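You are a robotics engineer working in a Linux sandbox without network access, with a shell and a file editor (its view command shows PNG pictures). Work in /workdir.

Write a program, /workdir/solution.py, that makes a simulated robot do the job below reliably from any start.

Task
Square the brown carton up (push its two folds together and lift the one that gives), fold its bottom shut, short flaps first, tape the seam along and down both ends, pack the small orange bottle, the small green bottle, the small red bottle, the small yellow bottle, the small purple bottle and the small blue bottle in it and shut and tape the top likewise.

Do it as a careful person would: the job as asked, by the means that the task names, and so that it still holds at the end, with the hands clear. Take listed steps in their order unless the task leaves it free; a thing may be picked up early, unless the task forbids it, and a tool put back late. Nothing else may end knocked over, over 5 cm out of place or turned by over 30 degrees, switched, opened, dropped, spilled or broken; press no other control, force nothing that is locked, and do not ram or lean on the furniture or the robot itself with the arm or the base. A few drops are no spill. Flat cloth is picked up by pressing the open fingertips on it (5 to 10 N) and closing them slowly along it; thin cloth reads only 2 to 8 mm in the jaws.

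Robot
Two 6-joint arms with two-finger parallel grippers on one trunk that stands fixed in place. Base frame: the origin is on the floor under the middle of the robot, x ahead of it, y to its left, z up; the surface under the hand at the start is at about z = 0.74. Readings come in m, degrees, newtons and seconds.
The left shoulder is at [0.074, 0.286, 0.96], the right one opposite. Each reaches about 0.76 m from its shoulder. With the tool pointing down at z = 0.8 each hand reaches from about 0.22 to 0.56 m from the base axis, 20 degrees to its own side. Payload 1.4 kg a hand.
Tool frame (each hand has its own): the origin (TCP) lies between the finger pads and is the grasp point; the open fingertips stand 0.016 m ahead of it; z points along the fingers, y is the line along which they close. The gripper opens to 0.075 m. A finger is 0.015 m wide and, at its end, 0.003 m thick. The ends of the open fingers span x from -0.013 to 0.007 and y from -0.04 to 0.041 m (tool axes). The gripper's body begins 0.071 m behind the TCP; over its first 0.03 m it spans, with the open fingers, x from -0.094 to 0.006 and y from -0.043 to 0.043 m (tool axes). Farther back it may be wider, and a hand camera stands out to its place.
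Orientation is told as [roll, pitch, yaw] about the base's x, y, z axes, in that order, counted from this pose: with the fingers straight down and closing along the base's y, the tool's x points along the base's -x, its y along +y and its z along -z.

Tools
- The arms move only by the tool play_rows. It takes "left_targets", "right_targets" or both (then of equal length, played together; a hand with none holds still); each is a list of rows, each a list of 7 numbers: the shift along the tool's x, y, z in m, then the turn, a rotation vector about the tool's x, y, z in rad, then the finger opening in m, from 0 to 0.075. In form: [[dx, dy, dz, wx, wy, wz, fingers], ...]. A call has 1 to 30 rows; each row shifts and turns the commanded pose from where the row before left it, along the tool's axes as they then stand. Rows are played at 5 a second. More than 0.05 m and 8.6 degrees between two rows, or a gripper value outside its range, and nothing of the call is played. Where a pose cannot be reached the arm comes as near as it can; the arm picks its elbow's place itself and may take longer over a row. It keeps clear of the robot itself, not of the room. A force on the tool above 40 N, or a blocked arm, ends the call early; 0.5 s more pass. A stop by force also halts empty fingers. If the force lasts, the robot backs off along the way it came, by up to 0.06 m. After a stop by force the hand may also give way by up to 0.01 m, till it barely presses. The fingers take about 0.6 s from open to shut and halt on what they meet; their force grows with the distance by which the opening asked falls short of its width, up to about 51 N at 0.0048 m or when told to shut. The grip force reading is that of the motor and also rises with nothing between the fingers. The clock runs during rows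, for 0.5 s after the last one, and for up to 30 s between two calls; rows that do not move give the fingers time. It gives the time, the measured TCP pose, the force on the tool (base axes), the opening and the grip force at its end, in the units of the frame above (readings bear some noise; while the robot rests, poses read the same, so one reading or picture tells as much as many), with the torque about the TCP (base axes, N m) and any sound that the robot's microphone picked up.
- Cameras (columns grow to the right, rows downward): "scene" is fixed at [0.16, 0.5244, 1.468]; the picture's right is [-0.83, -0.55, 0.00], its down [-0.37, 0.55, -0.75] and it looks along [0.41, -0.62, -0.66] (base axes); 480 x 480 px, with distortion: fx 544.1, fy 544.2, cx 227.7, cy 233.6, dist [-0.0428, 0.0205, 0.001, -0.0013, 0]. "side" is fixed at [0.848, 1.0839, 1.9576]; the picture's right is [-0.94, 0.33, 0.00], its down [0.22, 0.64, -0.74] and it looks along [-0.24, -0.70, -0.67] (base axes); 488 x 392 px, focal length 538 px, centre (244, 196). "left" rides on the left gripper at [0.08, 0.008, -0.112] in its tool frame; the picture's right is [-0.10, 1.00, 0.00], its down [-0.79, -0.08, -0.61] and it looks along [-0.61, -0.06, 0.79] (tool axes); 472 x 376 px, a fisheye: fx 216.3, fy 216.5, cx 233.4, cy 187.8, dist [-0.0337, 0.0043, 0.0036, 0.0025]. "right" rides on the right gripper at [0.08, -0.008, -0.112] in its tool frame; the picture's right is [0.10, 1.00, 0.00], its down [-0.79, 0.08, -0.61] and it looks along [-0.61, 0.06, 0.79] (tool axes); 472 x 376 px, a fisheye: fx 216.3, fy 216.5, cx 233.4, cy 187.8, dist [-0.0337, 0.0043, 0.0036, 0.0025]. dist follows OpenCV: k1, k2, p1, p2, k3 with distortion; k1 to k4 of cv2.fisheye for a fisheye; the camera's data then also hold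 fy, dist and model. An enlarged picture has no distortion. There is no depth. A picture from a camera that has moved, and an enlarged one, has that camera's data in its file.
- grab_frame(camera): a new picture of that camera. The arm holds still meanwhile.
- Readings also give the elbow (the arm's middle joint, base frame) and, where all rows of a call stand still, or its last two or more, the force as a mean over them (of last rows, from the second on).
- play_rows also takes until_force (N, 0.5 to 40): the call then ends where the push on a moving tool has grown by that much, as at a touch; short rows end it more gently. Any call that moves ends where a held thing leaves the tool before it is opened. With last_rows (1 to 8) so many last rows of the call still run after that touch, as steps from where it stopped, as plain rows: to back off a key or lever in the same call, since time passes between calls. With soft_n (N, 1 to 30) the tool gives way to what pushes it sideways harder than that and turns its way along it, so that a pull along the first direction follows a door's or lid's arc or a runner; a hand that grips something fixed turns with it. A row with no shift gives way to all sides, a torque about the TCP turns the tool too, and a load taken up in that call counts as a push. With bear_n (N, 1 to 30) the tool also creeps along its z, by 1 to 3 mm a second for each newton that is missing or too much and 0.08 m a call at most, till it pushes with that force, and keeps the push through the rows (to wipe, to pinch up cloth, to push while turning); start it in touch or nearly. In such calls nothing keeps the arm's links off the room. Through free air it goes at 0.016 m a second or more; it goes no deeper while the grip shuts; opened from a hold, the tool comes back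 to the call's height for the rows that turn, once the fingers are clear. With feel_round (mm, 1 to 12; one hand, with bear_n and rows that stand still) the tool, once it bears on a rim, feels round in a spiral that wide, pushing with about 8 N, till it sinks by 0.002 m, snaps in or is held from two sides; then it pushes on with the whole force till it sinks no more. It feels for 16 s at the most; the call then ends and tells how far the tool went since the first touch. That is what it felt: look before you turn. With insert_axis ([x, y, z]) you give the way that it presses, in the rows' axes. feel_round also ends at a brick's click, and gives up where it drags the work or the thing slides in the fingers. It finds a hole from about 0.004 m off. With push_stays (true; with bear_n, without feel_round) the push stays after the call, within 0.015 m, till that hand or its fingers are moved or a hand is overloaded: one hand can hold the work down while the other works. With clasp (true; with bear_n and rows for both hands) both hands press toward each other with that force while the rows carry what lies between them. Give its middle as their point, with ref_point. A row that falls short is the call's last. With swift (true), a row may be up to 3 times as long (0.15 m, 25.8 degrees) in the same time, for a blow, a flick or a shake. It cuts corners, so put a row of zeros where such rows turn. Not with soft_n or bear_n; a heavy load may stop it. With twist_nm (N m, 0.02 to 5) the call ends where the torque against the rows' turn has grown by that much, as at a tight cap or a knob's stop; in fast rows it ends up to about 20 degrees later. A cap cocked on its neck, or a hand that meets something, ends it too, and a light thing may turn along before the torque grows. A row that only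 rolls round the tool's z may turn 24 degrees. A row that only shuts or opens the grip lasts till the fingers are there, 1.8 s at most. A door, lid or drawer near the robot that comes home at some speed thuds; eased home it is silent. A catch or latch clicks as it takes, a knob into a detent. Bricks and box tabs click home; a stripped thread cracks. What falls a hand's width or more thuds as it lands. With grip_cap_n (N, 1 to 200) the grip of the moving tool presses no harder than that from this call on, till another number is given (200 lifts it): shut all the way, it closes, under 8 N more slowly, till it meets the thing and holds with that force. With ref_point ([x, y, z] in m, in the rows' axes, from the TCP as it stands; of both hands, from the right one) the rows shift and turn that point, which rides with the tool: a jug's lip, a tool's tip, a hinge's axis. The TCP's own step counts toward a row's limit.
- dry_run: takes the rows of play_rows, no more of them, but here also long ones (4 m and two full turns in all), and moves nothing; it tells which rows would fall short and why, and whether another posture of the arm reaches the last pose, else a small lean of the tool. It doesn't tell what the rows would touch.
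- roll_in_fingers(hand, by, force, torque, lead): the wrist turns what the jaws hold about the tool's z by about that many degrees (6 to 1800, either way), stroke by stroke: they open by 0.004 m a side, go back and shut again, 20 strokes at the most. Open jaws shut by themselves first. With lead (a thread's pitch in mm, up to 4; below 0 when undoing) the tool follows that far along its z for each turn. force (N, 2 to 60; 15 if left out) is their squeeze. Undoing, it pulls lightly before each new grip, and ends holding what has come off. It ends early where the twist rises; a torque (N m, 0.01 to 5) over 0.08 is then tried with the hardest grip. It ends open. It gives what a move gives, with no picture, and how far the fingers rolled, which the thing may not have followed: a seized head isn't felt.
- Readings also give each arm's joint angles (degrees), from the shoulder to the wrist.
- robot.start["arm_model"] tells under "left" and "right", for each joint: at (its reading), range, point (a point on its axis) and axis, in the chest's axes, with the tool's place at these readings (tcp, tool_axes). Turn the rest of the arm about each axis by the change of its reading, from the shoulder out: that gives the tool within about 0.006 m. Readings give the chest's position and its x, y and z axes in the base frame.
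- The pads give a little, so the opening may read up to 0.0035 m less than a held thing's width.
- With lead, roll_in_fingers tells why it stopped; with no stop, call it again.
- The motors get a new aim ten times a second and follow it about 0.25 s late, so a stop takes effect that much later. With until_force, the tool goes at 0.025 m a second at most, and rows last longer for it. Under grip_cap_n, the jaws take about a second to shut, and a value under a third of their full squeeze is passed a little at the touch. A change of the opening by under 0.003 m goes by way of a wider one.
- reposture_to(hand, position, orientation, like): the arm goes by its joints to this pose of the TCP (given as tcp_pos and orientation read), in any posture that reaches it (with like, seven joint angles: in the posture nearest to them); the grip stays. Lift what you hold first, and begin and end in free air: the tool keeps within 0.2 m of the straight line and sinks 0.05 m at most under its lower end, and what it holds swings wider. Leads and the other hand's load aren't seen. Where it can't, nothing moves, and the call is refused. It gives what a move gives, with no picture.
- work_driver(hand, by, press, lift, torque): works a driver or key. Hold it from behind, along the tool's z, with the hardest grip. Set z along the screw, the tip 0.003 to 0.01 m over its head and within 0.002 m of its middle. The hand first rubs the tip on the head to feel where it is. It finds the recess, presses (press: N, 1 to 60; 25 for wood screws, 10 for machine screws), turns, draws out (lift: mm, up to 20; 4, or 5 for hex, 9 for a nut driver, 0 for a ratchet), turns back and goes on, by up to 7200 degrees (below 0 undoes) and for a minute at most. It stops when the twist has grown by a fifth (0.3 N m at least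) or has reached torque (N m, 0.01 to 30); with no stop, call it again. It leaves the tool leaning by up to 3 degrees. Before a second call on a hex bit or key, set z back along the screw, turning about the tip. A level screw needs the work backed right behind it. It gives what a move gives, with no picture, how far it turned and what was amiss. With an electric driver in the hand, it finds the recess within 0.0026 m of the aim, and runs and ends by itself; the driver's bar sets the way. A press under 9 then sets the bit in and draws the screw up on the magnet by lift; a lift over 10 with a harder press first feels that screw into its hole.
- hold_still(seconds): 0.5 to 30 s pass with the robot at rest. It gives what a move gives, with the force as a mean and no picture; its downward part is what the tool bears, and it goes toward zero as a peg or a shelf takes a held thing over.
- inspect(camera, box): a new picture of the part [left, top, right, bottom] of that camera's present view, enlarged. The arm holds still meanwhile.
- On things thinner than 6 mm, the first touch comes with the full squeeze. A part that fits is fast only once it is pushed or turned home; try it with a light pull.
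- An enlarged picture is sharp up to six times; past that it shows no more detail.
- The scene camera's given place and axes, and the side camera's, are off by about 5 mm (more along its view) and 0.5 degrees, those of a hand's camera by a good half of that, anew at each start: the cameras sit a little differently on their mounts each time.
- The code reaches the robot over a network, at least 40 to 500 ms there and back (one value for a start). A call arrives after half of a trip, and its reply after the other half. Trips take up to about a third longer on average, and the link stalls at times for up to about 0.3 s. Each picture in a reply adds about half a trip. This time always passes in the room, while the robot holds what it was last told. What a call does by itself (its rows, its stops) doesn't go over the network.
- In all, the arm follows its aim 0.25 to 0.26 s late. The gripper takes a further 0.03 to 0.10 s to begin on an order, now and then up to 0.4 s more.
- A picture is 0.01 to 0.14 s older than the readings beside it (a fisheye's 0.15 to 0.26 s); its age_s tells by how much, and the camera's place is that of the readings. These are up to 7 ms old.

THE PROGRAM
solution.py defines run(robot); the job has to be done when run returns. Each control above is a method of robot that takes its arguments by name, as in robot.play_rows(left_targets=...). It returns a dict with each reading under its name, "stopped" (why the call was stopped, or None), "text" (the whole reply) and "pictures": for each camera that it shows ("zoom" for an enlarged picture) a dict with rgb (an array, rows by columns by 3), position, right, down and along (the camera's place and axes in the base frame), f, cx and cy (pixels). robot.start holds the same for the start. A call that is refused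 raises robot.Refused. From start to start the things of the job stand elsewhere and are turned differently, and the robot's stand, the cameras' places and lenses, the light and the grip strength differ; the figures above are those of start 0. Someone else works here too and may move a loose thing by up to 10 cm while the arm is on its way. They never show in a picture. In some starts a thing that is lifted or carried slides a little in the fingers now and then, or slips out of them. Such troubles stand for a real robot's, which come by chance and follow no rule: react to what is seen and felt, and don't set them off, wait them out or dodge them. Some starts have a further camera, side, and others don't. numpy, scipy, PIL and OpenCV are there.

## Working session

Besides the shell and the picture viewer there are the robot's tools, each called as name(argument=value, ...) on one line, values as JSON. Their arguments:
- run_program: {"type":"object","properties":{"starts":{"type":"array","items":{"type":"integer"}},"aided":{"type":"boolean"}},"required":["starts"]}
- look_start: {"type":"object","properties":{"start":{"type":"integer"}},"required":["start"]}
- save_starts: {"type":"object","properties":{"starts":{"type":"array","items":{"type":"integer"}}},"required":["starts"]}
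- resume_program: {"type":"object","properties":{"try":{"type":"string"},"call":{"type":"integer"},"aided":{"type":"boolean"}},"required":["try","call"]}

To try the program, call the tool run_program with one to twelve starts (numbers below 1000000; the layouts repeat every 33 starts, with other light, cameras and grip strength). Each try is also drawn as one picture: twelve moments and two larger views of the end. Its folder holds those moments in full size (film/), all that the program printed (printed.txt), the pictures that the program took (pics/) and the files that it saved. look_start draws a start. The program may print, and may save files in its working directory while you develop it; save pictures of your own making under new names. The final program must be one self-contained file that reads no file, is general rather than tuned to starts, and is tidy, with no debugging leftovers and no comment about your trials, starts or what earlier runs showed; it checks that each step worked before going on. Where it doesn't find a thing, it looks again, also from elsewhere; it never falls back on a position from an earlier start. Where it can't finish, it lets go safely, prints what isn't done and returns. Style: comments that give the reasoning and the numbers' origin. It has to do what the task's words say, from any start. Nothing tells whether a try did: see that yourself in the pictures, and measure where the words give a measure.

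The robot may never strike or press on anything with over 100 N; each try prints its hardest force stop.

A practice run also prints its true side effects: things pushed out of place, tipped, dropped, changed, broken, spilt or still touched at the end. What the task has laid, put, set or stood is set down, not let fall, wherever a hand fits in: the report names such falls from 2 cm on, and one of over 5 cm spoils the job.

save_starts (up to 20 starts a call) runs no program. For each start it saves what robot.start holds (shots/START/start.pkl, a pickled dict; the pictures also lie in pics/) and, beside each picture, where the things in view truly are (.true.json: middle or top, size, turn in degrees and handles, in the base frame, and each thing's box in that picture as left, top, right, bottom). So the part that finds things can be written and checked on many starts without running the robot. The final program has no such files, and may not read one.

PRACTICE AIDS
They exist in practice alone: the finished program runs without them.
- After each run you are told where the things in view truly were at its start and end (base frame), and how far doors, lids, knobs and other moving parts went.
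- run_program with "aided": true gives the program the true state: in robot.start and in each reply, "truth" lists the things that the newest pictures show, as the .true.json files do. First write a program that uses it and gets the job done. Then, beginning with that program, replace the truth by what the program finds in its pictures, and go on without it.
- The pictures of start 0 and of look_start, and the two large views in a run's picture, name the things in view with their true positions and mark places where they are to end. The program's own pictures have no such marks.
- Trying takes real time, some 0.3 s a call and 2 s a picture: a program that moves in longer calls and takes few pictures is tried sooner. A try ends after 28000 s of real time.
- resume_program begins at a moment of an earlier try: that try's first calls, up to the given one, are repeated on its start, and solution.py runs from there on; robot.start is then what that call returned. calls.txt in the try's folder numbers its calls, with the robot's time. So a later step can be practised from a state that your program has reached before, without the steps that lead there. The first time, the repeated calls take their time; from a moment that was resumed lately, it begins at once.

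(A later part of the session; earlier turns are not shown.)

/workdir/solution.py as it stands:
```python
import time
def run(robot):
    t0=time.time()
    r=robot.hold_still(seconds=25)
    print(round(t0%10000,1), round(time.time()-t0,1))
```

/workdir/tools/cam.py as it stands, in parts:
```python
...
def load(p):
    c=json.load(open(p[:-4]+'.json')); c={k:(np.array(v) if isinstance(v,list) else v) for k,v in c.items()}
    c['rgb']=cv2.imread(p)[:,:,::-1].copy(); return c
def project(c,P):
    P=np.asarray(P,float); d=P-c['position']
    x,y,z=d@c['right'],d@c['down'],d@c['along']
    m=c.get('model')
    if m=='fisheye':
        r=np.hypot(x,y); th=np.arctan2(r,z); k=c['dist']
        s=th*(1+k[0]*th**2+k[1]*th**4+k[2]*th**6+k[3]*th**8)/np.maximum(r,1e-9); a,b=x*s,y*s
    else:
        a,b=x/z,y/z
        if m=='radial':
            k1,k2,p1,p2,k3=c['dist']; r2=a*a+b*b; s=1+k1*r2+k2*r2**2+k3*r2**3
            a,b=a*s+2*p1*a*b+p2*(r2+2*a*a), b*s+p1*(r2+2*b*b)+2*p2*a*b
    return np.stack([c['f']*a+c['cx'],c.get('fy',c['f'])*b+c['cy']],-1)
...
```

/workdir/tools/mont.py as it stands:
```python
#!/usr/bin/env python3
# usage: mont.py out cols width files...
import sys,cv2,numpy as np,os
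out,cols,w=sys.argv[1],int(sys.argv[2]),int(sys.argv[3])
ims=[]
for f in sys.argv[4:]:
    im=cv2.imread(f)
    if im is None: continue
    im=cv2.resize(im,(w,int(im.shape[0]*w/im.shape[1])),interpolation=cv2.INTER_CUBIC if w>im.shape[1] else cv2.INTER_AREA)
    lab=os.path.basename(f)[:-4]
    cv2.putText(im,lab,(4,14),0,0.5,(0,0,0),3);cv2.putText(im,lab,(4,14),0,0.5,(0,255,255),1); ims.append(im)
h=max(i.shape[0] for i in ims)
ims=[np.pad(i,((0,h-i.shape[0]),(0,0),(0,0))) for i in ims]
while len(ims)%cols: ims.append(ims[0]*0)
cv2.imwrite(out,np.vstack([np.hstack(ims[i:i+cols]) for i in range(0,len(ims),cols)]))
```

```bash
cd /workdir
cat > src/base.py <<'E'
import numpy as np
import cv2
from scipy.spatial.transform import Rotation

TABLE = 0.74
HANDS = ("left", "right")
SIDE = {"left": 1.0, "right": -1.0}
OPEN = 0.075
X, Y, Z = np.eye(3)
DOWN = np.diag([-1.0, 1.0, -1.0])


def vec(*a):
    return np.array(a, float)


def unit(v):
    v = np.asarray(v, float)
    return v / np.linalg.norm(v)


def rot(axis, deg):
    return Rotation.from_rotvec(unit(axis) * np.radians(deg)).as_matrix()


def pose(p, R=None):
    T = np.eye(4)
    T[:3, 3] = p
    if R is not None:
        T[:3, :3] = R
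    return T


def inv(T):
    return pose(-T[:3, :3].T @ T[:3, 3], T[:3, :3].T)


def apply(T, P):
    return np.asarray(P, float) @ T[:3, :3].T + T[:3, 3]


def shifted(T, d):
    return pose(T[:3, 3] + d, T[:3, :3])


def turned(T, point, axis, deg):
    R = rot(axis, deg)
    return pose(point + R @ (T[:3, 3] - point), R @ T[:3, :3])


def axes(z, x=None, y=None):
    z = unit(z)
    if y is None:
        y = unit(np.cross(z, x))
        return np.column_stack([np.cross(y, z), y, z])
    x = unit(np.cross(y, z))
    return np.column_stack([x, np.cross(z, x), z])


def rotvec(R):
    return Rotation.from_matrix(R).as_rotvec()


def blend(A, B, s):
    w = rotvec(A[:3, :3].T @ B[:3, :3])
    return pose((1 - s) * A[:3, 3] + s * B[:3, 3], A[:3, :3] @ Rotation.from_rotvec(s * w).as_matrix())


def gap(A, B):
    return np.linalg.norm(A[:3, 3] - B[:3, 3]), np.degrees(np.linalg.norm(rotvec(A[:3, :3].T @ B[:3, :3])))


def wrap(deg):
    return (deg + 180.0) % 360.0 - 180.0


def cosd(a):
    return np.cos(np.radians(a))


def sind(a):
    return np.sin(np.radians(a))


def atan2d(a, b):
    return np.degrees(np.arctan2(a, b))


# Arm lengths, from the joint points in robot.start["arm_model"].
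UPPER, FORE, WRIST, FORE_BEND = 0.264, 0.2523, 0.074, 13.76
WRIST_TO_TCP = vec(0.044, 0.0, 0.1665)
LIMITS = np.array([[-148, 173], [-88, 118], [16, 175], [-88, 88], [2, 178], [-118, 118]], float)
TIP = vec(-0.003, 0.0, 0.016)


def ik(hand, T):
    s = SIDE[hand]
    R = T[:3, :3]
    w = T[:3, 3] - R @ WRIST_TO_TCP - vec(0.06, 0.3 * s, 0.96)
    az = atan2d(w[1], w[0])
    out, nrm = vec(cosd(az), sind(az), 0), vec(-sind(az), cosd(az), 0)
    z = R[:, 2]
    elev = atan2d(z[2], z @ out)
    if elev > 90:
        elev -= 360
    side = np.degrees(np.arcsin(np.clip(z @ nrm, -1, 1)))
    r, h = w @ out - 0.02 - WRIST * cosd(elev), w[2] - WRIST * sind(elev)
    c = (r * r + h * h - UPPER ** 2 - FORE ** 2) / (2 * UPPER * FORE)
    bend = np.degrees(np.arccos(np.clip(c, -1, 1)))
    up = atan2d(h, r) + atan2d(FORE * sind(bend), UPPER + FORE * cosd(bend))
    j2, j3 = 90 - up, bend + FORE_BEND
    x0 = sind(elev) * out - cosd(elev) * Z
    roll = atan2d(np.cross(x0, R[:, 0]) @ z, x0 @ R[:, 0])
    return vec(-s * az, j2, j3 - 300 * max(c - 1, 0), 90 - j2 - j3 - elev, 90 + s * side, -s * roll)


def fk(hand, q, points=False):
    s = SIDE[hand]
    az = -s * q[0]
    out, nrm = vec(cosd(az), sind(az), 0), vec(-sind(az), cosd(az), 0)
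    def way(e):
        return cosd(e) * out + sind(e) * Z
    elev = 90 - q[1] - q[2] - q[3]
    sh = vec(0.06, 0.3 * s, 0.96) + 0.02 * out
    el = sh + UPPER * way(90 - q[1])
    wr = el + FORE * way(90 + FORE_BEND - q[1] - q[2])
    w = wr + WRIST * way(elev)
    side = s * (q[4] - 90)
    z = cosd(side) * way(elev) + sind(side) * nrm
    x0 = way(elev - 90)
    x = cosd(q[5]) * x0 - s * sind(q[5]) * np.cross(z, x0)
    R = np.column_stack([x, np.cross(z, x), z])
    T = pose(w + R @ WRIST_TO_TCP, R)
    return (T, np.array([sh, el, wr, w])) if points else T


def margin(hand, T):
    q = ik(hand, T)
    return min((q - LIMITS[:, 0]).min(), (LIMITS[:, 1] - q).min())


def at(p, R, ref=TIP):
    """The tool pose that has the tool's point ref at p."""
    return pose(np.asarray(p, float) - R @ ref, R)


def project(cam, P):
    d = np.asarray(P, float) - cam["position"]
    x, y, z = d @ cam["right"], d @ cam["down"], d @ cam["along"]
    if cam.get("model") == "fisheye":
        r = np.maximum(np.hypot(x, y), 1e-9)
        t, k = np.arctan2(r, z), cam["dist"]
        s = t * (1 + k[0] * t ** 2 + k[1] * t ** 4 + k[2] * t ** 6 + k[3] * t ** 8) / r
        a, b = x * s, y * s
    else:
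        z = np.maximum(z, 1e-3)
        a, b = x / z, y / z
        if cam.get("model") == "radial":
            k1, k2, p1, p2, k3 = cam["dist"]
            r2 = a * a + b * b
            s = 1 + k1 * r2 + k2 * r2 ** 2 + k3 * r2 ** 3
            a, b = a * s + 2 * p1 * a * b + p2 * (r2 + 2 * a * a), b * s + p1 * (r2 + 2 * b * b) + 2 * p2 * a * b
    return np.stack([cam["f"] * a + cam["cx"], cam.get("fy", cam["f"]) * b + cam["cy"]], -1)


class Arms:
    def __init__(self, robot):
        self.robot = robot
        self.last = robot.start if "left_tcp_pos" in robot.start else robot.hold_still(seconds=0.5)
        self.cmd = {h: self.read(h) for h in HANDS}
        self.grip = {h: OPEN if self.width(h) > 0.07 else 0.0 for h in HANDS}

    def read(self, hand):
        R = Rotation.from_euler("xyz", self.last[hand + "_orientation"], degrees=True).as_matrix() @ DOWN
        return pose(self.last[hand + "_tcp_pos"], R)

    def width(self, hand):
        return self.last[hand + "_grip_width"]

    def force(self, hand):
        return np.array(self.last.get(hand + "_mean force", self.last[hand + "_ft_force"]))

    def play(self, paths, **options):
        """paths: {hand: [(pose, opening), ...]}, one entry a row."""
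        n = max(len(p) for p in paths.values())
        for first in range(0, n, 30):
            rows = {}
            for hand, path in paths.items():
                rows[hand + "_targets"] = out = []
                for i in range(first, min(n, first + 30)):
                    T, g = path[min(i, len(path) - 1)]
                    D = inv(self.cmd[hand]) @ T
                    out.append([float(a) for a in (*D[:3, 3], *rotvec(D[:3, :3]), g)])
                    self.cmd[hand], self.grip[hand] = T, g
            self.last = self.robot.play_rows(**rows, **options)
            short = "out of reach" in self.last["text"]
            if self.last["stopped"] or short:
                print("!!", self.last["time_s"], self.last["stopped"], [l for l in self.last["text"].split("\n") if "reach" in l])
                for hand in paths:
                    self.cmd[hand] = self.read(hand)
                return False
        return True

    def rows_to(self, hand, goals, grip=None, speed=0.15, spin=40.0, ref=None):
        path, T = [], self.cmd[hand]
        g = self.grip[hand] if grip is None else grip
        F = np.eye(4) if ref is None else pose(ref)
        for G in ([goals] if isinstance(goals, np.ndarray) else goals):
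            d, a = gap(T, G)
            n = int(np.ceil(max(d / (0.2 * speed), a / (0.2 * spin), 1e-6)))
            path += [(blend(T @ F, G @ F, (i + 1) / n) @ inv(F), g) for i in range(n)]
            T = G
        return path

    def move(self, hand, goals, grip=None, speed=0.15, spin=40.0, ref=None, **options):
        return self.play({hand: self.rows_to(hand, goals, grip, speed, spin, ref)}, **options)

    def move_both(self, left, right, grips=(None, None), speed=0.15, spin=40.0, **options):
        return self.play({h: self.rows_to(h, G, g, speed, spin) for h, G, g in zip(HANDS, (left, right), grips)}, **options)

    def fingers(self, hand, opening, **options):
        return self.play({hand: [(self.cmd[hand], opening)]}, **options)

    def reposture(self, hand, T):
        angles = Rotation.from_matrix(T[:3, :3] @ DOWN).as_euler("xyz", degrees=True)
        q = ik(hand, T)
        self.last = self.robot.reposture_to(hand=hand, position=T[:3, 3].tolist(), orientation=angles.tolist(),
                                            like=np.insert(q, 2, 0.0).tolist())
        self.cmd[hand] = self.read(hand) if self.last["stopped"] else T
E
cat > src/dbg.py <<'E'


# ---- practice helpers ----
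import pickle, time
np.set_printoptions(precision=4, suppress=True, linewidth=200)
TRUTH = {}
def truth(r):
    for t in r.get('truth', []): TRUTH[t['name']] = t
    return {t['name']: t for t in r.get('truth', [])}
def zoom(robot, cam, P, half=0.15):
    c = robot.start['pictures'].get(cam) if cam in ('scene', 'side') else None
    if c is None:
        c = CAMS.get(cam) if cam in ('scene', 'side') else None
    if c is None:
        c = CAMS[cam] = robot.grab_frame(camera=cam)['pictures'][cam]
    q = project(c, P); h = c['f'] * half / np.linalg.norm(np.asarray(P) - c['position'])
    H, W = c['rgb'].shape[:2]
    q = np.clip(q, h, [W - h, H - h])
    r = robot.inspect(camera=cam, box=[int(max(q[0] - h, 0)), int(max(q[1] - h, 0)), int(min(q[0] + h, W)), int(min(q[1] + h, H))])
    return r
CAMS = {}
def state(A, tag='', hands=HANDS, r=None):
    t = truth(r or A.last)
    s = '%s t=%.0f' % (tag, A.last['time_s'])
    for h in hands:
        e = (A.read(h)[:3, 3] - A.cmd[h][:3, 3]) * 1000
        w = np.degrees(rotvec(A.read(h)[:3, :3] @ A.cmd[h][:3, :3].T))
        s += ' | %s e(%.0f %.0f %.0f; %.0f %.0f %.0f) F(%.1f %.1f %.1f) w%.1f' % (h[0], *e, *w, *A.force(h), A.width(h) * 1000)
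    c = t.get('brown carton')
    if c: s += ' | C %s y%.0f t%.0f' % (c['centre'], c.get('yaw', 999), c.get('tilt', 999))
    for n, v in sorted(t.items()):
        if 'now' in v: s += ' %s%.0f' % (''.join(w[0] for w in n.split()[2:]).replace('bf', 'B').replace('tf', 'T'), v['now'])
    g = t.get('blue tape gun')
    if g and abs(g['centre'][2] - 0.769) > 0.001: s += ' | G %s y%.0f t%.0f' % (g['centre'], g['yaw'], g['tilt'])
    for l in A.last['text'].split('\n'):
        if not l.startswith(('left_', 'right_', 'chest', 'time_s')) and 'joints allow' not in l: s += '\n      > ' + l
    print(s)
E
cat > tools/mk <<'E'
#!/bin/bash
# mk file... : concatenate src files into solution.py
cd /workdir/src; cat "$@" > ../solution.py; python3 -m py_compile ../solution.py
E
cat > tools/last <<'E'
#!/bin/bash
ls -d /workdir/runs/*/ | sort -V | tail -${1:-1}
E
chmod +x tools/mk tools/last
cat > src/e1.py <<'E'

def run(robot):
    A = Arms(robot)
    t = truth(robot.start); c = t['brown carton']
    C = pose(vec(*c['centre'][:2], TABLE), rot(Z, c['yaw'])); u, v = C[:3, 0], C[:3, 1]
    P = lambda a, b, z: apply(C, vec(a, b, z))
    # lean each hand outward so that the finger's outer face is about upright
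    RL = rot(v, -20) @ rot(u, 15) @ axes(-Z, x=-v)
    RR = rot(v, 20) @ rot(u, 15) @ axes(-Z, x=-v)
    print(RL[:, 2], RR[:, 2])
    A.move_both(at(P(-0.10, 0, 0.14), RL), at(P(0.21, 0, 0.16), RR), (0, 0))
    A.move_both(at(P(-0.10, 0, 0.03), RL), at(P(0.21, 0, 0.03), RR)); state(A)
    z0 = {}
    for h in HANDS:
        A.move(h, shifted(A.cmd[h], -0.05 * Z), speed=0.02, until_force=4); state(A)
        print(h, 'touch', apply(A.read(h), TIP)); z0[h] = apply(A.read(h), TIP)[2] - TABLE
    zoom(robot, 'scene', P(0.05, 0, 0.05), 0.2); zoom(robot, 'side', P(0.05, 0, 0.05), 0.2)
    for k in (0.008, 0.0, -0.005, -0.01):
        A.move_both(at(P(-0.085 - k, 0, z0['left'] + 0.001), RL), at(P(0.195 + k, 0, z0['right'] + 0.001), RR), speed=0.03); state(A, 'k%g' % k)
    zoom(robot, 'scene', P(0.05, 0, 0.05), 0.2)
    for a in (5, 10, 20, 30, 45, 60, 75, 90):
        A.move('right', at(P(0.075 + 0.11 * cosd(a), 0, z0['right'] + 0.001 + 0.10 * sind(a)), RR), speed=0.04); state(A, 'a%g' % a)
        if a in (20, 60, 90): zoom(robot, 'scene', P(0.05, 0, 0.05), 0.2)
    for a in (90, 105, 120, 135):
        T = at(P(0.075 + 0.11 * cosd(a), 0, z0['right'] + 0.001 + 0.10 * sind(a)), RR)
        A.move('right', T, speed=0.05); state(A, 'a%g' % a)
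        zoom(robot, 'scene', P(0.05, 0, 0.05), 0.2)
        A.move('right', shifted(T, 0.06 * u), speed=0.05); state(A, 'released')
    A.last = robot.hold_still(seconds=5); state(A)
    zoom(robot, 'scene', P(0.05, 0, 0.05), 0.2); zoom(robot, 'side', P(0.05, 0, 0.05), 0.2)
E
tools/mk base.py dbg.py e1.py; python3 -c "
from solution import *
import pickle
for s in (0,3,14):
  d=pickle.load(open(f'shots/{s}/start.pkl','rb'))
  class R: start=d
  A=Arms(R)
  for h in HANDS:
    q=np.delete(d[h+'_joint angles'],2); print(ik(h,A.read(h))-q, gap(fk(h,q),A.read(h)))
for h in HANDS:
  q=vec(20,30,80,-20,40,70); print(ik(h,fk(h,q)))
  m=d['arm_model'][h]; T=pose(vec(*m['tcp']),np.array(m['tool_axes']).T); Q=np.insert(q,2,0); M=np.eye(4)
  for i in (0,1,3,4,5,6): M=M@turned(np.eye(4),vec(*m['point'][i]),m['axis'][i],Q[i]-m['at'][i])
  print(gap(shifted(M@T,0.96*Z),fk(h,q)))
"
```

```text
[-0.0312  0.0502 -0.0857  0.0673  0.028   0.068 ] (np.float64(0.0002680091363672074), np.float64(0.1076979372701787))
[ 0.0379 -0.0227  0.044   0.0269  0.0147  0.0382] (np.float64(0.0003491034702109705), np.float64(0.050923787662056))
[ 0.0021  0.0559 -0.0996  0.0368 -0.0649  0.0034] (np.float64(0.00037177335506789175), np.float64(0.06523239091069631))
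[-0.0276  0.0701 -0.1216  0.0721 -0.084  -0.0271] (np.float64(0.00030933130953611255), np.float64(0.08626856228113468))
[-0.0441  0.0234 -0.1059  0.0768 -0.0019 -0.0441] (np.float64(0.000431713415362591), np.float64(0.005519160082665981))
[ 0.0637  0.0154 -0.0314  0.0873 -0.0309  0.063 ] (np.float64(0.0004822698017358899), np.float64(0.07717182168218752))
[ 20.  30.  80. -20.  40.  70.]
(np.float64(0.0003311084938828892), np.float64(0.010604520612021861))
[ 20.  30.  80. -20.  40.  70.]
(np.float64(0.0002969091568572964), np.float64(0.0048800847399189645))
```

run_program(starts=[5], aided=true)

```text
start 5: the program ran to its end; ended at 50 s after 37 calls; force stops 0; side effects: none; picture: runs/006_start5/film.png
truly, at the start (base frame, m): brown carton middle [0.481, 0.116, 0.742], turned -89.0 degrees; small orange bottle middle [0.412, -0.312, 0.793], turned -34.0 degrees; brown carton inside top [0.425, 0.115, 0.798], turned -89.0 degrees; small green bottle middle [0.491, -0.244, 0.793], turned -158.0 degrees; small red bottle middle [0.644, -0.321, 0.793], turned 69.0 degrees; small yellow bottle middle [0.715, -0.163, 0.793], turned 74.0 degrees; small purple bottle middle [0.632, -0.158, 0.793], turned 142.0 degrees; small blue bottle middle [0.678, 0.016, 0.793], turned -94.0 degrees; brown carton front bottom flap middle [0.39, 0.114, 0.742], turned to 0.0 degrees (shut 90.0, open 0.0); brown carton back bottom flap middle [0.393, 0.004, 0.749], turned to 0.0 degrees (shut 90.0, open 0.0); brown carton left bottom flap middle [0.394, 0.139, 0.748], turned to 0.0 degrees (shut 90.0, open 0.0); brown carton left wall middle [0.481, 0.141, 0.748], turned to 2.0 degrees (shut 90.0, open 0.0); brown carton back wall middle [0.483,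 0.006, 0.749], turned to 178.0 degrees (shut 90.0, open 0.0); brown carton left top flap middle [0.568, 0.142, 0.748], turned to 0.0 degrees (shut 90.0, open 0.0); brown carton front top flap middle [0.572, 0.117, 0.742], turned to 0.0 degrees (shut 90.0, open 0.0); brown carton back top flap middle [0.574, 0.008, 0.749], turned to 0.0 degrees (shut 90.0, open 0.0)
truly, at the end (base frame, m): brown carton middle [0.487, 0.169, 0.742], turned -89.0 degrees; small orange bottle middle [0.412, -0.312, 0.793], turned -34.0 degrees; brown carton inside top [0.43, 0.167, 0.798], turned -89.0 degrees; small green bottle middle [0.491, -0.244, 0.793], turned -158.0 degrees; small red bottle middle [0.644, -0.321, 0.793], turned 69.0 degrees; small yellow bottle middle [0.715, -0.163, 0.793], turned 74.0 degrees; small purple bottle middle [0.632, -0.158, 0.793], turned 142.0 degrees; small blue bottle middle [0.678, 0.016, 0.793], turned -94.0 degrees; brown carton left wall middle [0.486, 0.194, 0.748], turned to 2.0 degrees (shut 90.0, open 0.0); brown carton right wall middle [0.489, 0.033, 0.744], turned to 2.0 degrees (shut 90.0, open 0.0); brown carton back wall middle [0.489, 0.059, 0.75], turned to 178.0 degrees (shut 90.0, open 0.0); brown carton left bottom flap middle [0.399, 0.192, 0.748], turned to 0.0 degrees (shut 90.0, open 0.0); brown carton right bottom flap middle [0.402, 0.032, 0.744], turned to -0.0 degrees (shut 90.0, open 0.0); brown carton left top flap middle [0.573, 0.195, 0.748], turned to 0.0 degrees (shut 90.0, open 0.0); brown carton back bottom flap middle [0.398, 0.057, 0.75], turned to 0.0 degrees (shut 90.0, open 0.0); brown carton front bottom flap middle [0.396, 0.167, 0.742], turned to -0.0 degrees (shut 90.0, open 0.0)
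truly, parts that move: brown carton front bottom flap turns from 90 (shut) to 0 (open) degrees: 0 at the start, 0 to 0 on the way, -0 at the end; brown carton back bottom flap turns from 90 (shut) to 0 (open) degrees: 0 at the start, 0 to 0 on the way, 0 at the end; brown carton left bottom flap turns from 90 (shut) to 0 (open) degrees: 0 at the start, 0 to 0 on the way, 0 at the end; brown carton left wall turns from 90 (shut) to 0 (open) degrees: 2 at the start, 2 to 2.5 on the way, 2 at the end; brown carton back wall turns from 90 (shut) to 0 (open) degrees: 178 at the start, 177.5 to 178 on the way, 178 at the end; brown carton left top flap turns from 90 (shut) to 0 (open) degrees: 0 at the start, 0 to 0 on the way, 0 at the end; brown carton front top flap turns from 90 (shut) to 0 (open) degrees: 0 at the start, 0 to 0 on the way, -0 at the end; brown carton back top flap turns from 90 (shut) to 0 (open) degrees: 0 at the start, 0 to 0 on the way, 0 at the end
 lB0 lT0 lw2
a75 t=25 | l e(1 6 -1; 1 -0 0) F(-0.2 4.1 3.9) w0.0 | r e(13 -57 -3; -9 -1 -3) F(-1.7 -10.6 2.8) w0.0 | C [0.488, 0.12, 0.768] y-84 t19 bB0 bT0 bw178 fB0 fT0 lB0 lT0 lw2
a90 t=26 | l e(1 10 -1; 2 0 1) F(-0.7 3.7 6.0) w0.0 | r e(21 -74 3; -11 -2 -4) F(-2.3 -14.2 4.0) w0.0 | C [0.491, 0.127, 0.771] y-82 t21 bB0 bT0 bw178 fB0 fT0 lB0 lT0 lw2
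a90 t=27 | l e(1 11 -1; 2 0 1) F(-1.0 4.3 4.8) w0.0 | r e(20 -73 3; -11 -2 -4) F(-1.4 -14.5 4.5) w0.0 | C [0.49, 0.127, 0.771] y-82 t21 bB0 bT0 bw178 fB0 fT0 lB0 lT0 lw2
released t=29 | l e(2 11 -1; 2 0 1) F(-0.8 3.6 3.2) w0.0 | r e(-3 -28 -19; -8 2 -2) F(2.7 -4.5 1.6) w0.0 | C [0.483, 0.124, 0.764] y-88 t16 bB0 bT0 bw178 fB-0 fT-0 lB0 lT0 lw2
a105 t=32 | l e(2 16 -1; 3 0 2) F(-1.8 6.1 5.7) w0.0 | r e(28 -93 2; -15 -3 -6) F(-1.3 -16.8 4.5) w0.0 | C [0.493, 0.133, 0.769] y-80 t20 bB0 bT0 bw178 fB-0 fT-0 lB0 lT0 lw2
released t=34 | l e(2 19 -0; 3 0 2) F(-1.2 5.6 3.5) w0.0 | r e(-1 -48 -23; -11 2 -3) F(3.0 -5.7 2.3) w0.0 | C [0.484, 0.132, 0.762] y-88 t14 bB0 bT0 bw178 fB-0 fT-0 lB0 lT0 lw2
a120 t=36 | l e(2 24 -0; 4 0 2) F(-1.9 7.2 7.3) w0.0 | r e(37 -111 2; -17 -4 -6) F(0.3 -19.6 5.4) w0.0 | C [0.496, 0.142, 0.766] y-79 t18 bB0 bT0 bw178 fB-0 fT-0 lB0 lT0 lw2
released t=38 | l e(3 30 0; 5 0 3) F(-1.9 8.0 5.9) w0.0 | r e(1 -63 -29; -14 2 -4) F(2.7 -7.6 1.7) w0.0 | C [0.485, 0.144, 0.757] y-88 t11 bB0 bT0 bw178 fB-0 fT-0 lB0 lT0 lw2
!! 41.2 stopped in row 9 (right hand): the arm was blocked (hand on something outside); the commanded pose is now the measured one []
a135 t=41 | l e(3 41 -0; 7 0 4) F(-0.8 1.6 3.8) w0.0 | r e(0 0 0; 0 0 0) F(0.6 -0.7 0.1) w0.0 | C [0.498, 0.157, 0.76] y-78 t14 bB0 bT0 bw178 fB-0 fT-0 lB0 lT0 lw2
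      > stops so far: 1
      > stopped in row 9 (right hand): the arm was blocked (hand on something outside); the commanded pose is now the measured one
!! 44.3 stopped in row 9 (right hand): the arm was blocked (hand on something outside); the commanded pose is now the measured one []
released t=44 | l e(5 57 0; 10 -0 5) F(-1.1 1.8 4.6) w0.0 | r e(0 0 0; 0 0 0) F(0.1 0.1 0.8) w0.0 | C [0.487, 0.168, 0.743] y-89 t1 bB0 bT0 bw178 fB-0 fT-0 lB0 lT0 lw2
      > stops so far: 2
      > stopped in row 9 (right hand): the arm was blocked (hand on something outside); the commanded pose is now the measured one
 t=50 | l e(5 57 0; 10 -0 5) F(-0.5 0.5 0.8) w0.0 | r e(0 -0 0; -0 0 -0) F(-0.1 -0.3 -0.1) w0.0 | C [0.487, 0.169, 0.742] y-89 t0 bB0 bT0 bw178 fB-0 fT-0 lB0 lT0 lw2
      > stops so far: 2
```

```bash
cd /workdir; d=$(tools/last); cat ${d}printed.txt | head -22; tools/mont.py v/a.png 4 480 ${d}pics/*zoom.png
```

```text
[ 0.2645 -0.3258 -0.9077] [ 0.253   0.3348 -0.9077]
 t=4 | l e(2 -0 8; 1 -0 0) F(0.8 0.1 0.8) w0.0 | r e(1 -3 10; -1 0 0) F(-0.1 0.3 0.2) w0.0 | C [0.481, 0.116, 0.742] y-89 t0 bB0 bT0 bw178 fB0 fT0 lB0 lT0 lw2
!! 7.8 stopped in row 13 (left hand): the force on the tool changed by as much as was asked; the commanded pose now lies on the row's line, as far along as the tool got []
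 t=8 | l e(0 0 0; 0 0 0) F(-1.0 1.1 2.1) w0.0 | r e(6 -2 11; -1 -1 0) F(-0.6 0.9 -0.5) w0.0 | C [0.481, 0.116, 0.742] y-89 t0 bB0 bT0 bw178 fB0 fT0 lB0 lT0 lw2
      > stopped in row 13 (left hand): the force on the tool changed by as much as was asked; the commanded pose now lies on the row's line, as far along as the tool got
left touch [0.4848 0.2157 0.7367]
!! 11.5 stopped in row 13 (right hand): the force on the tool changed by as much as was asked; the commanded pose now lies on the row's line, as far along as the tool got []
 t=12 | l e(0 -0 0; -0 0 -0) F(0.1 0.5 0.5) w0.0 | r e(0 0 0; 0 0 0) F(-0.7 0.0 3.5) w0.0 | C [0.481, 0.116, 0.742] y-89 t0 bB0 bT0 bw178 fB0 fT0 lB0 lT0 lw2
      > stopped in row 13 (right hand): the force on the tool changed by as much as was asked; the commanded pose now lies on the row's line, as far along as the tool got
right touch [ 0.4981 -0.0943  0.7478]
k0.008 t=13 | l e(4 4 -1; 0 -1 0) F(0.0 -0.4 0.1) w0.0 | r e(11 -4 -1; -0 -2 -0) F(0.9 -1.1 1.0) w0.0 | C [0.481, 0.116, 0.742] y-89 t0 bB0 bT0 bw178 fB0 fT0 lB0 lT0 lw2
k0 t=14 | l e(2 2 -1; 0 -0 -1) F(0.9 0.0 0.5) w0.0 | r e(10 -10 -1; -1 -2 -1) F(-0.3 -2.9 3.9) w0.0 | C [0.481, 0.116, 0.742] y-89 t0 bB0 bT0 bw178 fB0 fT0 lB0 lT0 lw2
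k-0.005 t=15 | l e(1 2 -0; -0 -0 -0) F(0.5 1.1 -0.3) w0.0 | r e(10 -15 -1; -1 -2 -1) F(-0.2 -3.7 4.4) w0.0 | C [0.481, 0.116, 0.742] y-89 t0 bB0 bT0 bw178 fB0 fT0 lB0 lT0 lw2
k-0.01 t=16 | l e(-0 2 -0; -0 0 -0) F(0.5 0.1 0.1) w0.0 | r e(1 -5 -1; -1 -1 0) F(-1.0 -1.3 -0.4) w0.0 | C [0.481, 0.111, 0.742] y-88 t0 bB0 bT0 bw178 fB0 fT0 lB0 lT0 lw2
a5 t=17 | l e(-0 2 -0; -0 0 -0) F(0.2 0.8 1.1) w0.0 | r e(-1 -5 -8; -1 -0 -0) F(-1.5 -0.9 -0.4) w0.0 | C [0.481, 0.111, 0.742] y-88 t0 bB0 bT0 bw178 fB0 fT0 lB0 lT0 lw2
a10 t=18 | l e(-0 2 -0; -0 0 -0) F(0.7 0.6 -0.6) w0.0 | r e(-5 -7 -16; -1 1 -0) F(0.1 -0.1 -1.6) w0.0 | C [0.481, 0.111, 0.742] y-88 t0 bB0 bT0 bw178 fB0 fT0 lB0 lT0 lw2
a20 t=19 | l e(0 3 -1; 0 0 -0) F(0.1 1.1 0.6) w0.0 | r e(-7 -10 -22; -1 2 0) F(-0.1 -1.5 -1.2) w0.0 | C [0.481, 0.112, 0.744] y-89 t1 bB0 bT0 bw178 fB0 fT0 lB0 lT0 lw2
a30 t=20 | l e(0 3 -1; 0 0 -0) F(-0.8 1.2 0.8) w0.0 | r e(-8 -16 -25; -2 2 -0) F(0.5 -3.7 -1.1) w0.0 | C [0.48, 0.112, 0.747] y-89 t4 bB0 bT0 bw178 fB0 fT0 lB0 lT0 lw2
a45 t=22 | l e(0 3 -1; 0 0 -0) F(-1.0 1.7 0.7) w0.0 | r e(-7 -29 -27; -5 3 -1) F(-0.1 -4.7 -0.1) w0.0 | C [0.481, 0.113, 0.753] y-89 t8 bB0 bT0 bw178 fB0 fT0 lB0 lT0 lw2
a60 t=23 | l e(1 3 -1; 1 0 -0) F(-0.2 3.0 2.9) w0.0 | r e(-1 -45 -23; -8 2 -2) F(-0.8 -7.5 0.4) w0.0 | C [0.483, 0.115, 0.759] y-87 t12 bB0 bT0 bw178 fB0 fT0 lB0 lT0 lw2
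a75 t=25 | l e(1 6 -1; 1 -0 0) F(-0.2 4.1 3.9) w0.0 | r e(13 -57 -3; -9 -1 -3) F(-1.7 -10.6 2.8) w0.0 | C [0.488, 0.12, 0.768] y-84 t19 bB0 bT0 bw178 fB0 fT0 lB0 lT0 lw2
a90 t=26 | l e(1 10 -1; 2 0 1) F(-0.7 3.7 6.0) w0.0 | r e(21 -74 3; -11 -2 -4) F(-2.3 -14.2 4.0) w0.0 | C [0.491, 0.127, 0.771] y-82 t21 bB0 bT0 bw178 fB0 fT0 lB0 lT0 lw2
```

View /workdir/v/a.png

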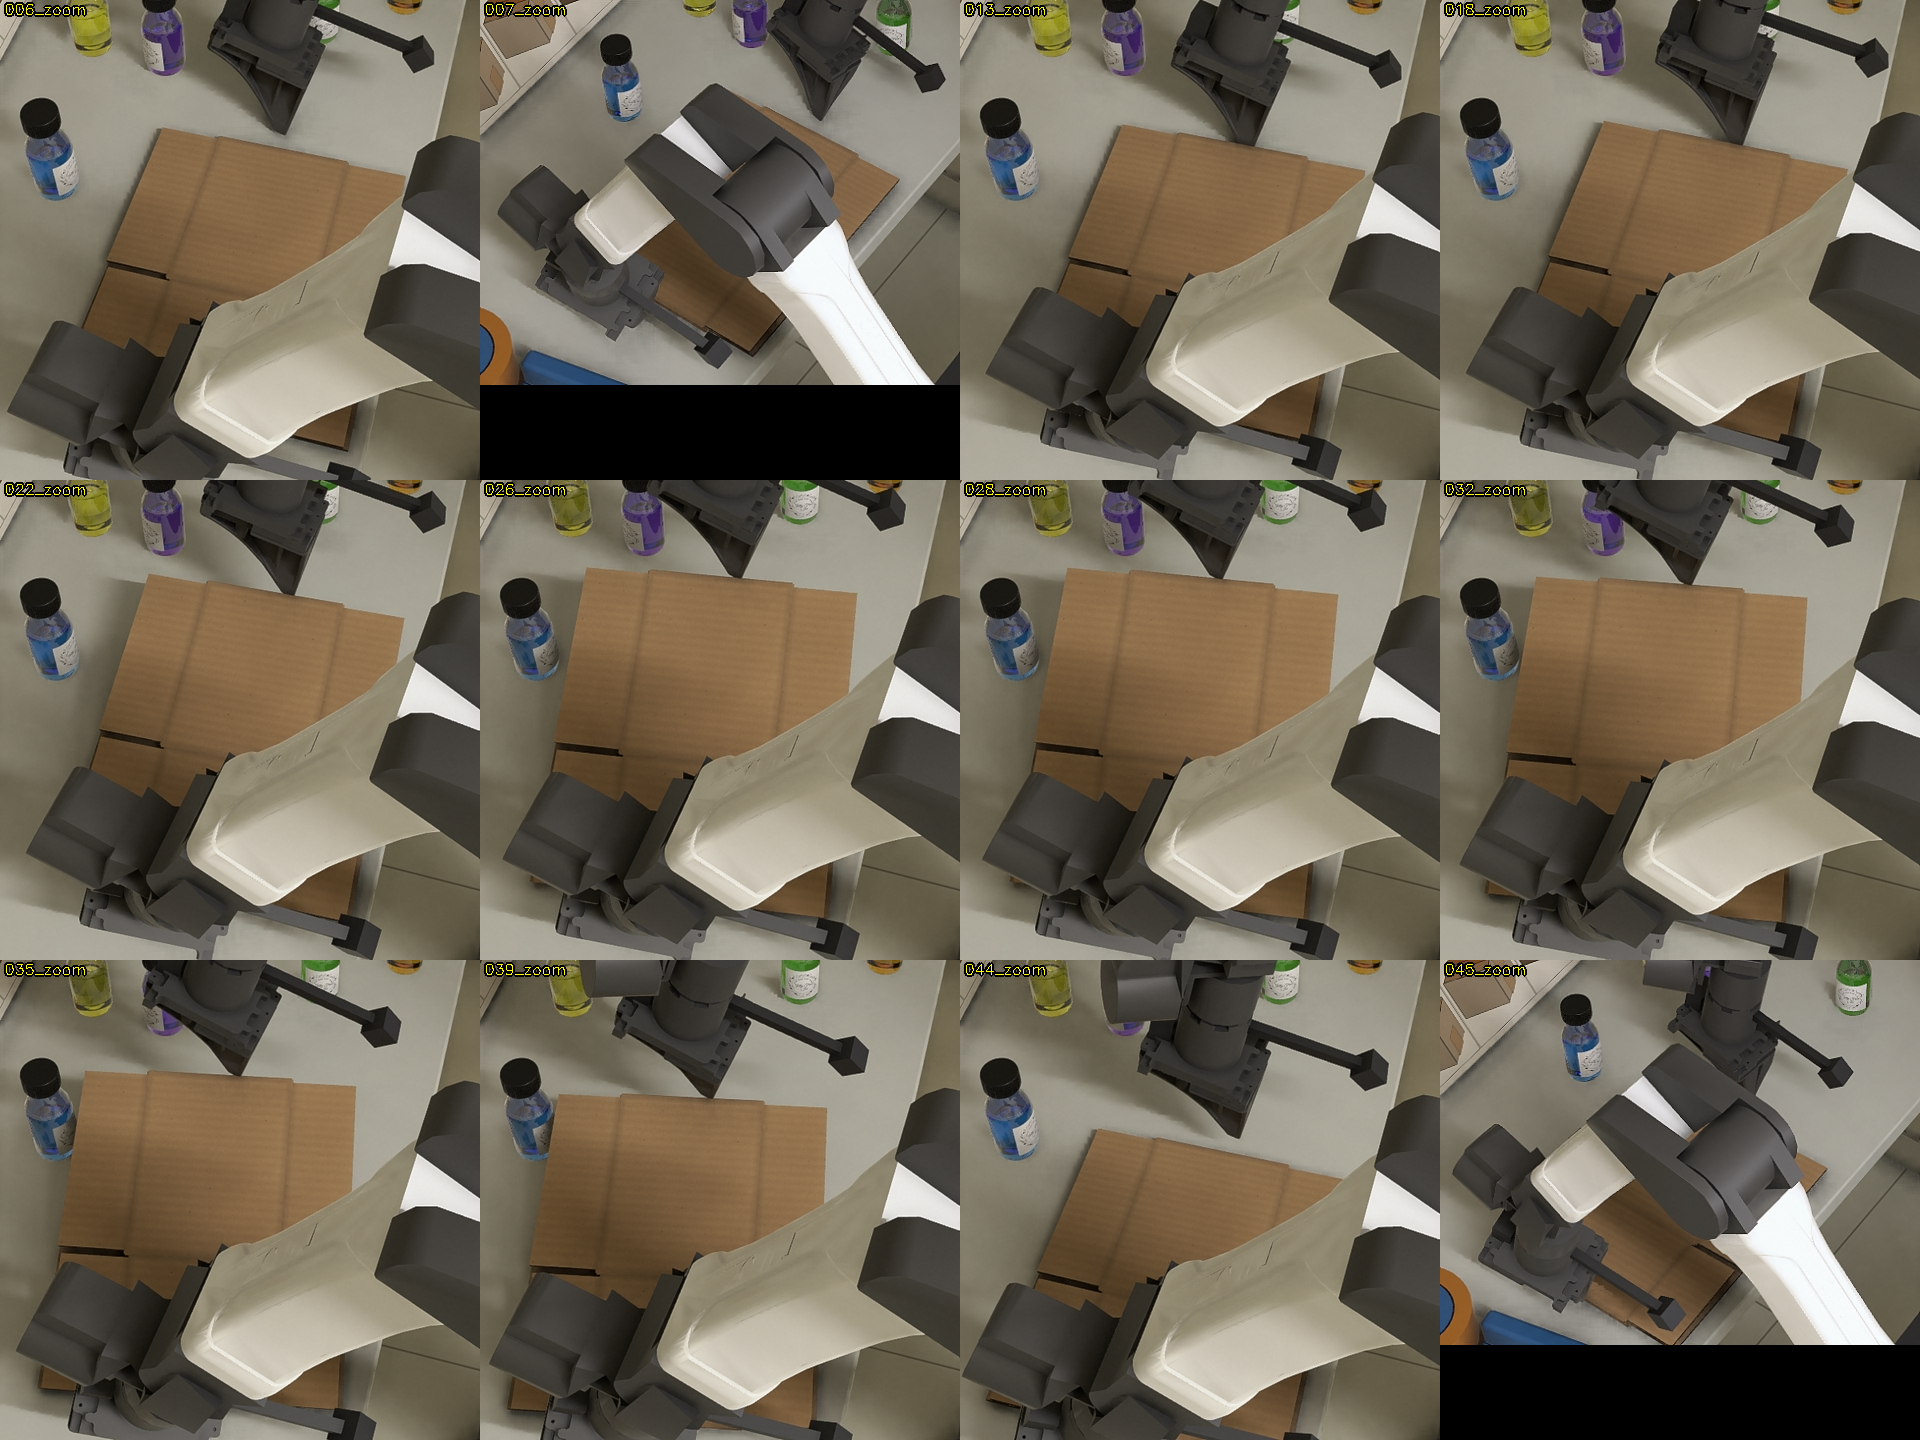

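```bash
cd /workdir; cat >> src/base.py <<'E'


STIFF = vec(80, 80, 80, 10, 10, 10)


def jacobian(hand, q, ref=TIP):
    T = fk(hand, q)
    J = np.zeros((6, 6))
    for i in range(6):
        D = fk(hand, q + 0.01 * np.eye(6)[i])
        J[:, i] = np.r_[apply(D, ref) - apply(T, ref), rotvec(D[:3, :3] @ T[:3, :3].T)] / np.radians(0.01)
    return J


def pushing(hand, T, force, ref=TIP, moment=(0, 0, 0)):
    """The command at which the arm, truly at T, pushes with that force at the tool's point ref."""
    q = ik(hand, T)
    return fk(hand, q + np.degrees(jacobian(hand, q, ref).T @ np.r_[force, moment] / STIFF))
E
cat >> src/dbg.py <<'E'
import os
RUNNO = int(os.path.basename(os.getcwd()).split('_')[0]) if '/runs/' in os.getcwd() else 0
class Logged:
    def __init__(s, robot):
        s.r = robot; s.start = robot.start; s.Refused = robot.Refused; s.f = open('log.pkl', 'wb'); s.A = None; s.n = 0
    def __getattr__(s, name):
        def call(**k):
            r = getattr(s.r, name)(**k); s.n += 1
            truth(r)
            pickle.dump(dict(name=name, args=k, n=s.n, wall=time.time(), reply={a: b for a, b in r.items() if a != 'pictures'}, cmd=s.A and dict(s.A.cmd)), s.f); s.f.flush()
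            return r
        return call
def begin(robot):
    robot = Logged(robot); truth(robot.start); robot.A = Arms(robot); return robot, robot.A
import sys, builtins
_out = open('out.txt', 'w') if RUNNO else sys.stdout
def print(*a, **k): builtins.print(*a, **k, file=_out, flush=True)
E
cat > src/e2.py <<'E'

def run(robot):
    robot, A = begin(robot)
    V = RUNNO % 4; print('variant', V)
    c = TRUTH['brown carton']
    C = pose(vec(*c['centre'][:2], TABLE), rot(Z, c['yaw'])); u, v = C[:3, 0], C[:3, 1]
    P = lambda a, b, z: apply(C, vec(a, b, z))
    lean = (20, 42, 30, 5)[V]
    RL = rot(v, -lean) @ rot(u, 15) @ axes(-Z, x=-v)
    RR = rot(v, lean) @ rot(u, 15) @ axes(-Z, x=-v)
    A.move_both(at(P(-0.10, 0, 0.14), RL), at(P(0.21, 0, 0.16), RR), (0, 0))
    A.move_both(at(P(-0.10, 0, 0.02), RL), at(P(0.21, 0, 0.02), RR)); state(A)
    TL, TR = at(P(-0.10, 0, 0.0), RL), at(P(0.21, 0, 0.0), RR)
    A.move_both(pushing('left', TL, -6 * Z), pushing('right', TR, -6 * Z)); state(A)
    z0 = {h: apply(A.read(h), TIP)[2] - TABLE for h in HANDS}; print(z0)
    TL, TR = at(P(-0.083, 0, z0['left']), RL), at(P(0.193, 0, z0['right']), RR)
    if V == 2:
        for s in (0.02, 0.035, 0.045):
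            A.move_both(pushing('left', TL, -10 * Z), pushing('right', shifted(TR, 0.03 * u), -1 * Z), speed=0.05); state(A, 'back')
            A.move('right', pushing('right', shifted(TR, -0.055 * u), -1 * Z), speed=s * 5); state(A, 'tap %g' % s)
            if TRUTH['brown carton left wall']['now'] > 10: break
    else:
        for F in (2, 5, 10, 15, 20, 24, 28, 32, 36):
            A.move_both(pushing('left', TL, F * u - 1.5 * Z), pushing('right', TR, -F * u - (1.5 if F < 10 else -0.5) * Z), speed=0.05); state(A, 'F%g' % F)
            print('   ', apply(inv(C) @ A.read('left'), TIP), apply(inv(C) @ A.read('right'), TIP))
            if F == 10:
                for h in HANDS: robot.inspect(camera=h, box=[180, 120, 290, 210])
            if TRUTH['brown carton left wall']['now'] > 10: break
    for h in HANDS: robot.inspect(camera=h, box=[180, 120, 290, 210])
    zoom(robot, 'scene', P(0.05, 0, 0.05), 0.2)
E
tools/mk base.py dbg.py e2.py
```

```text
(no output)
```

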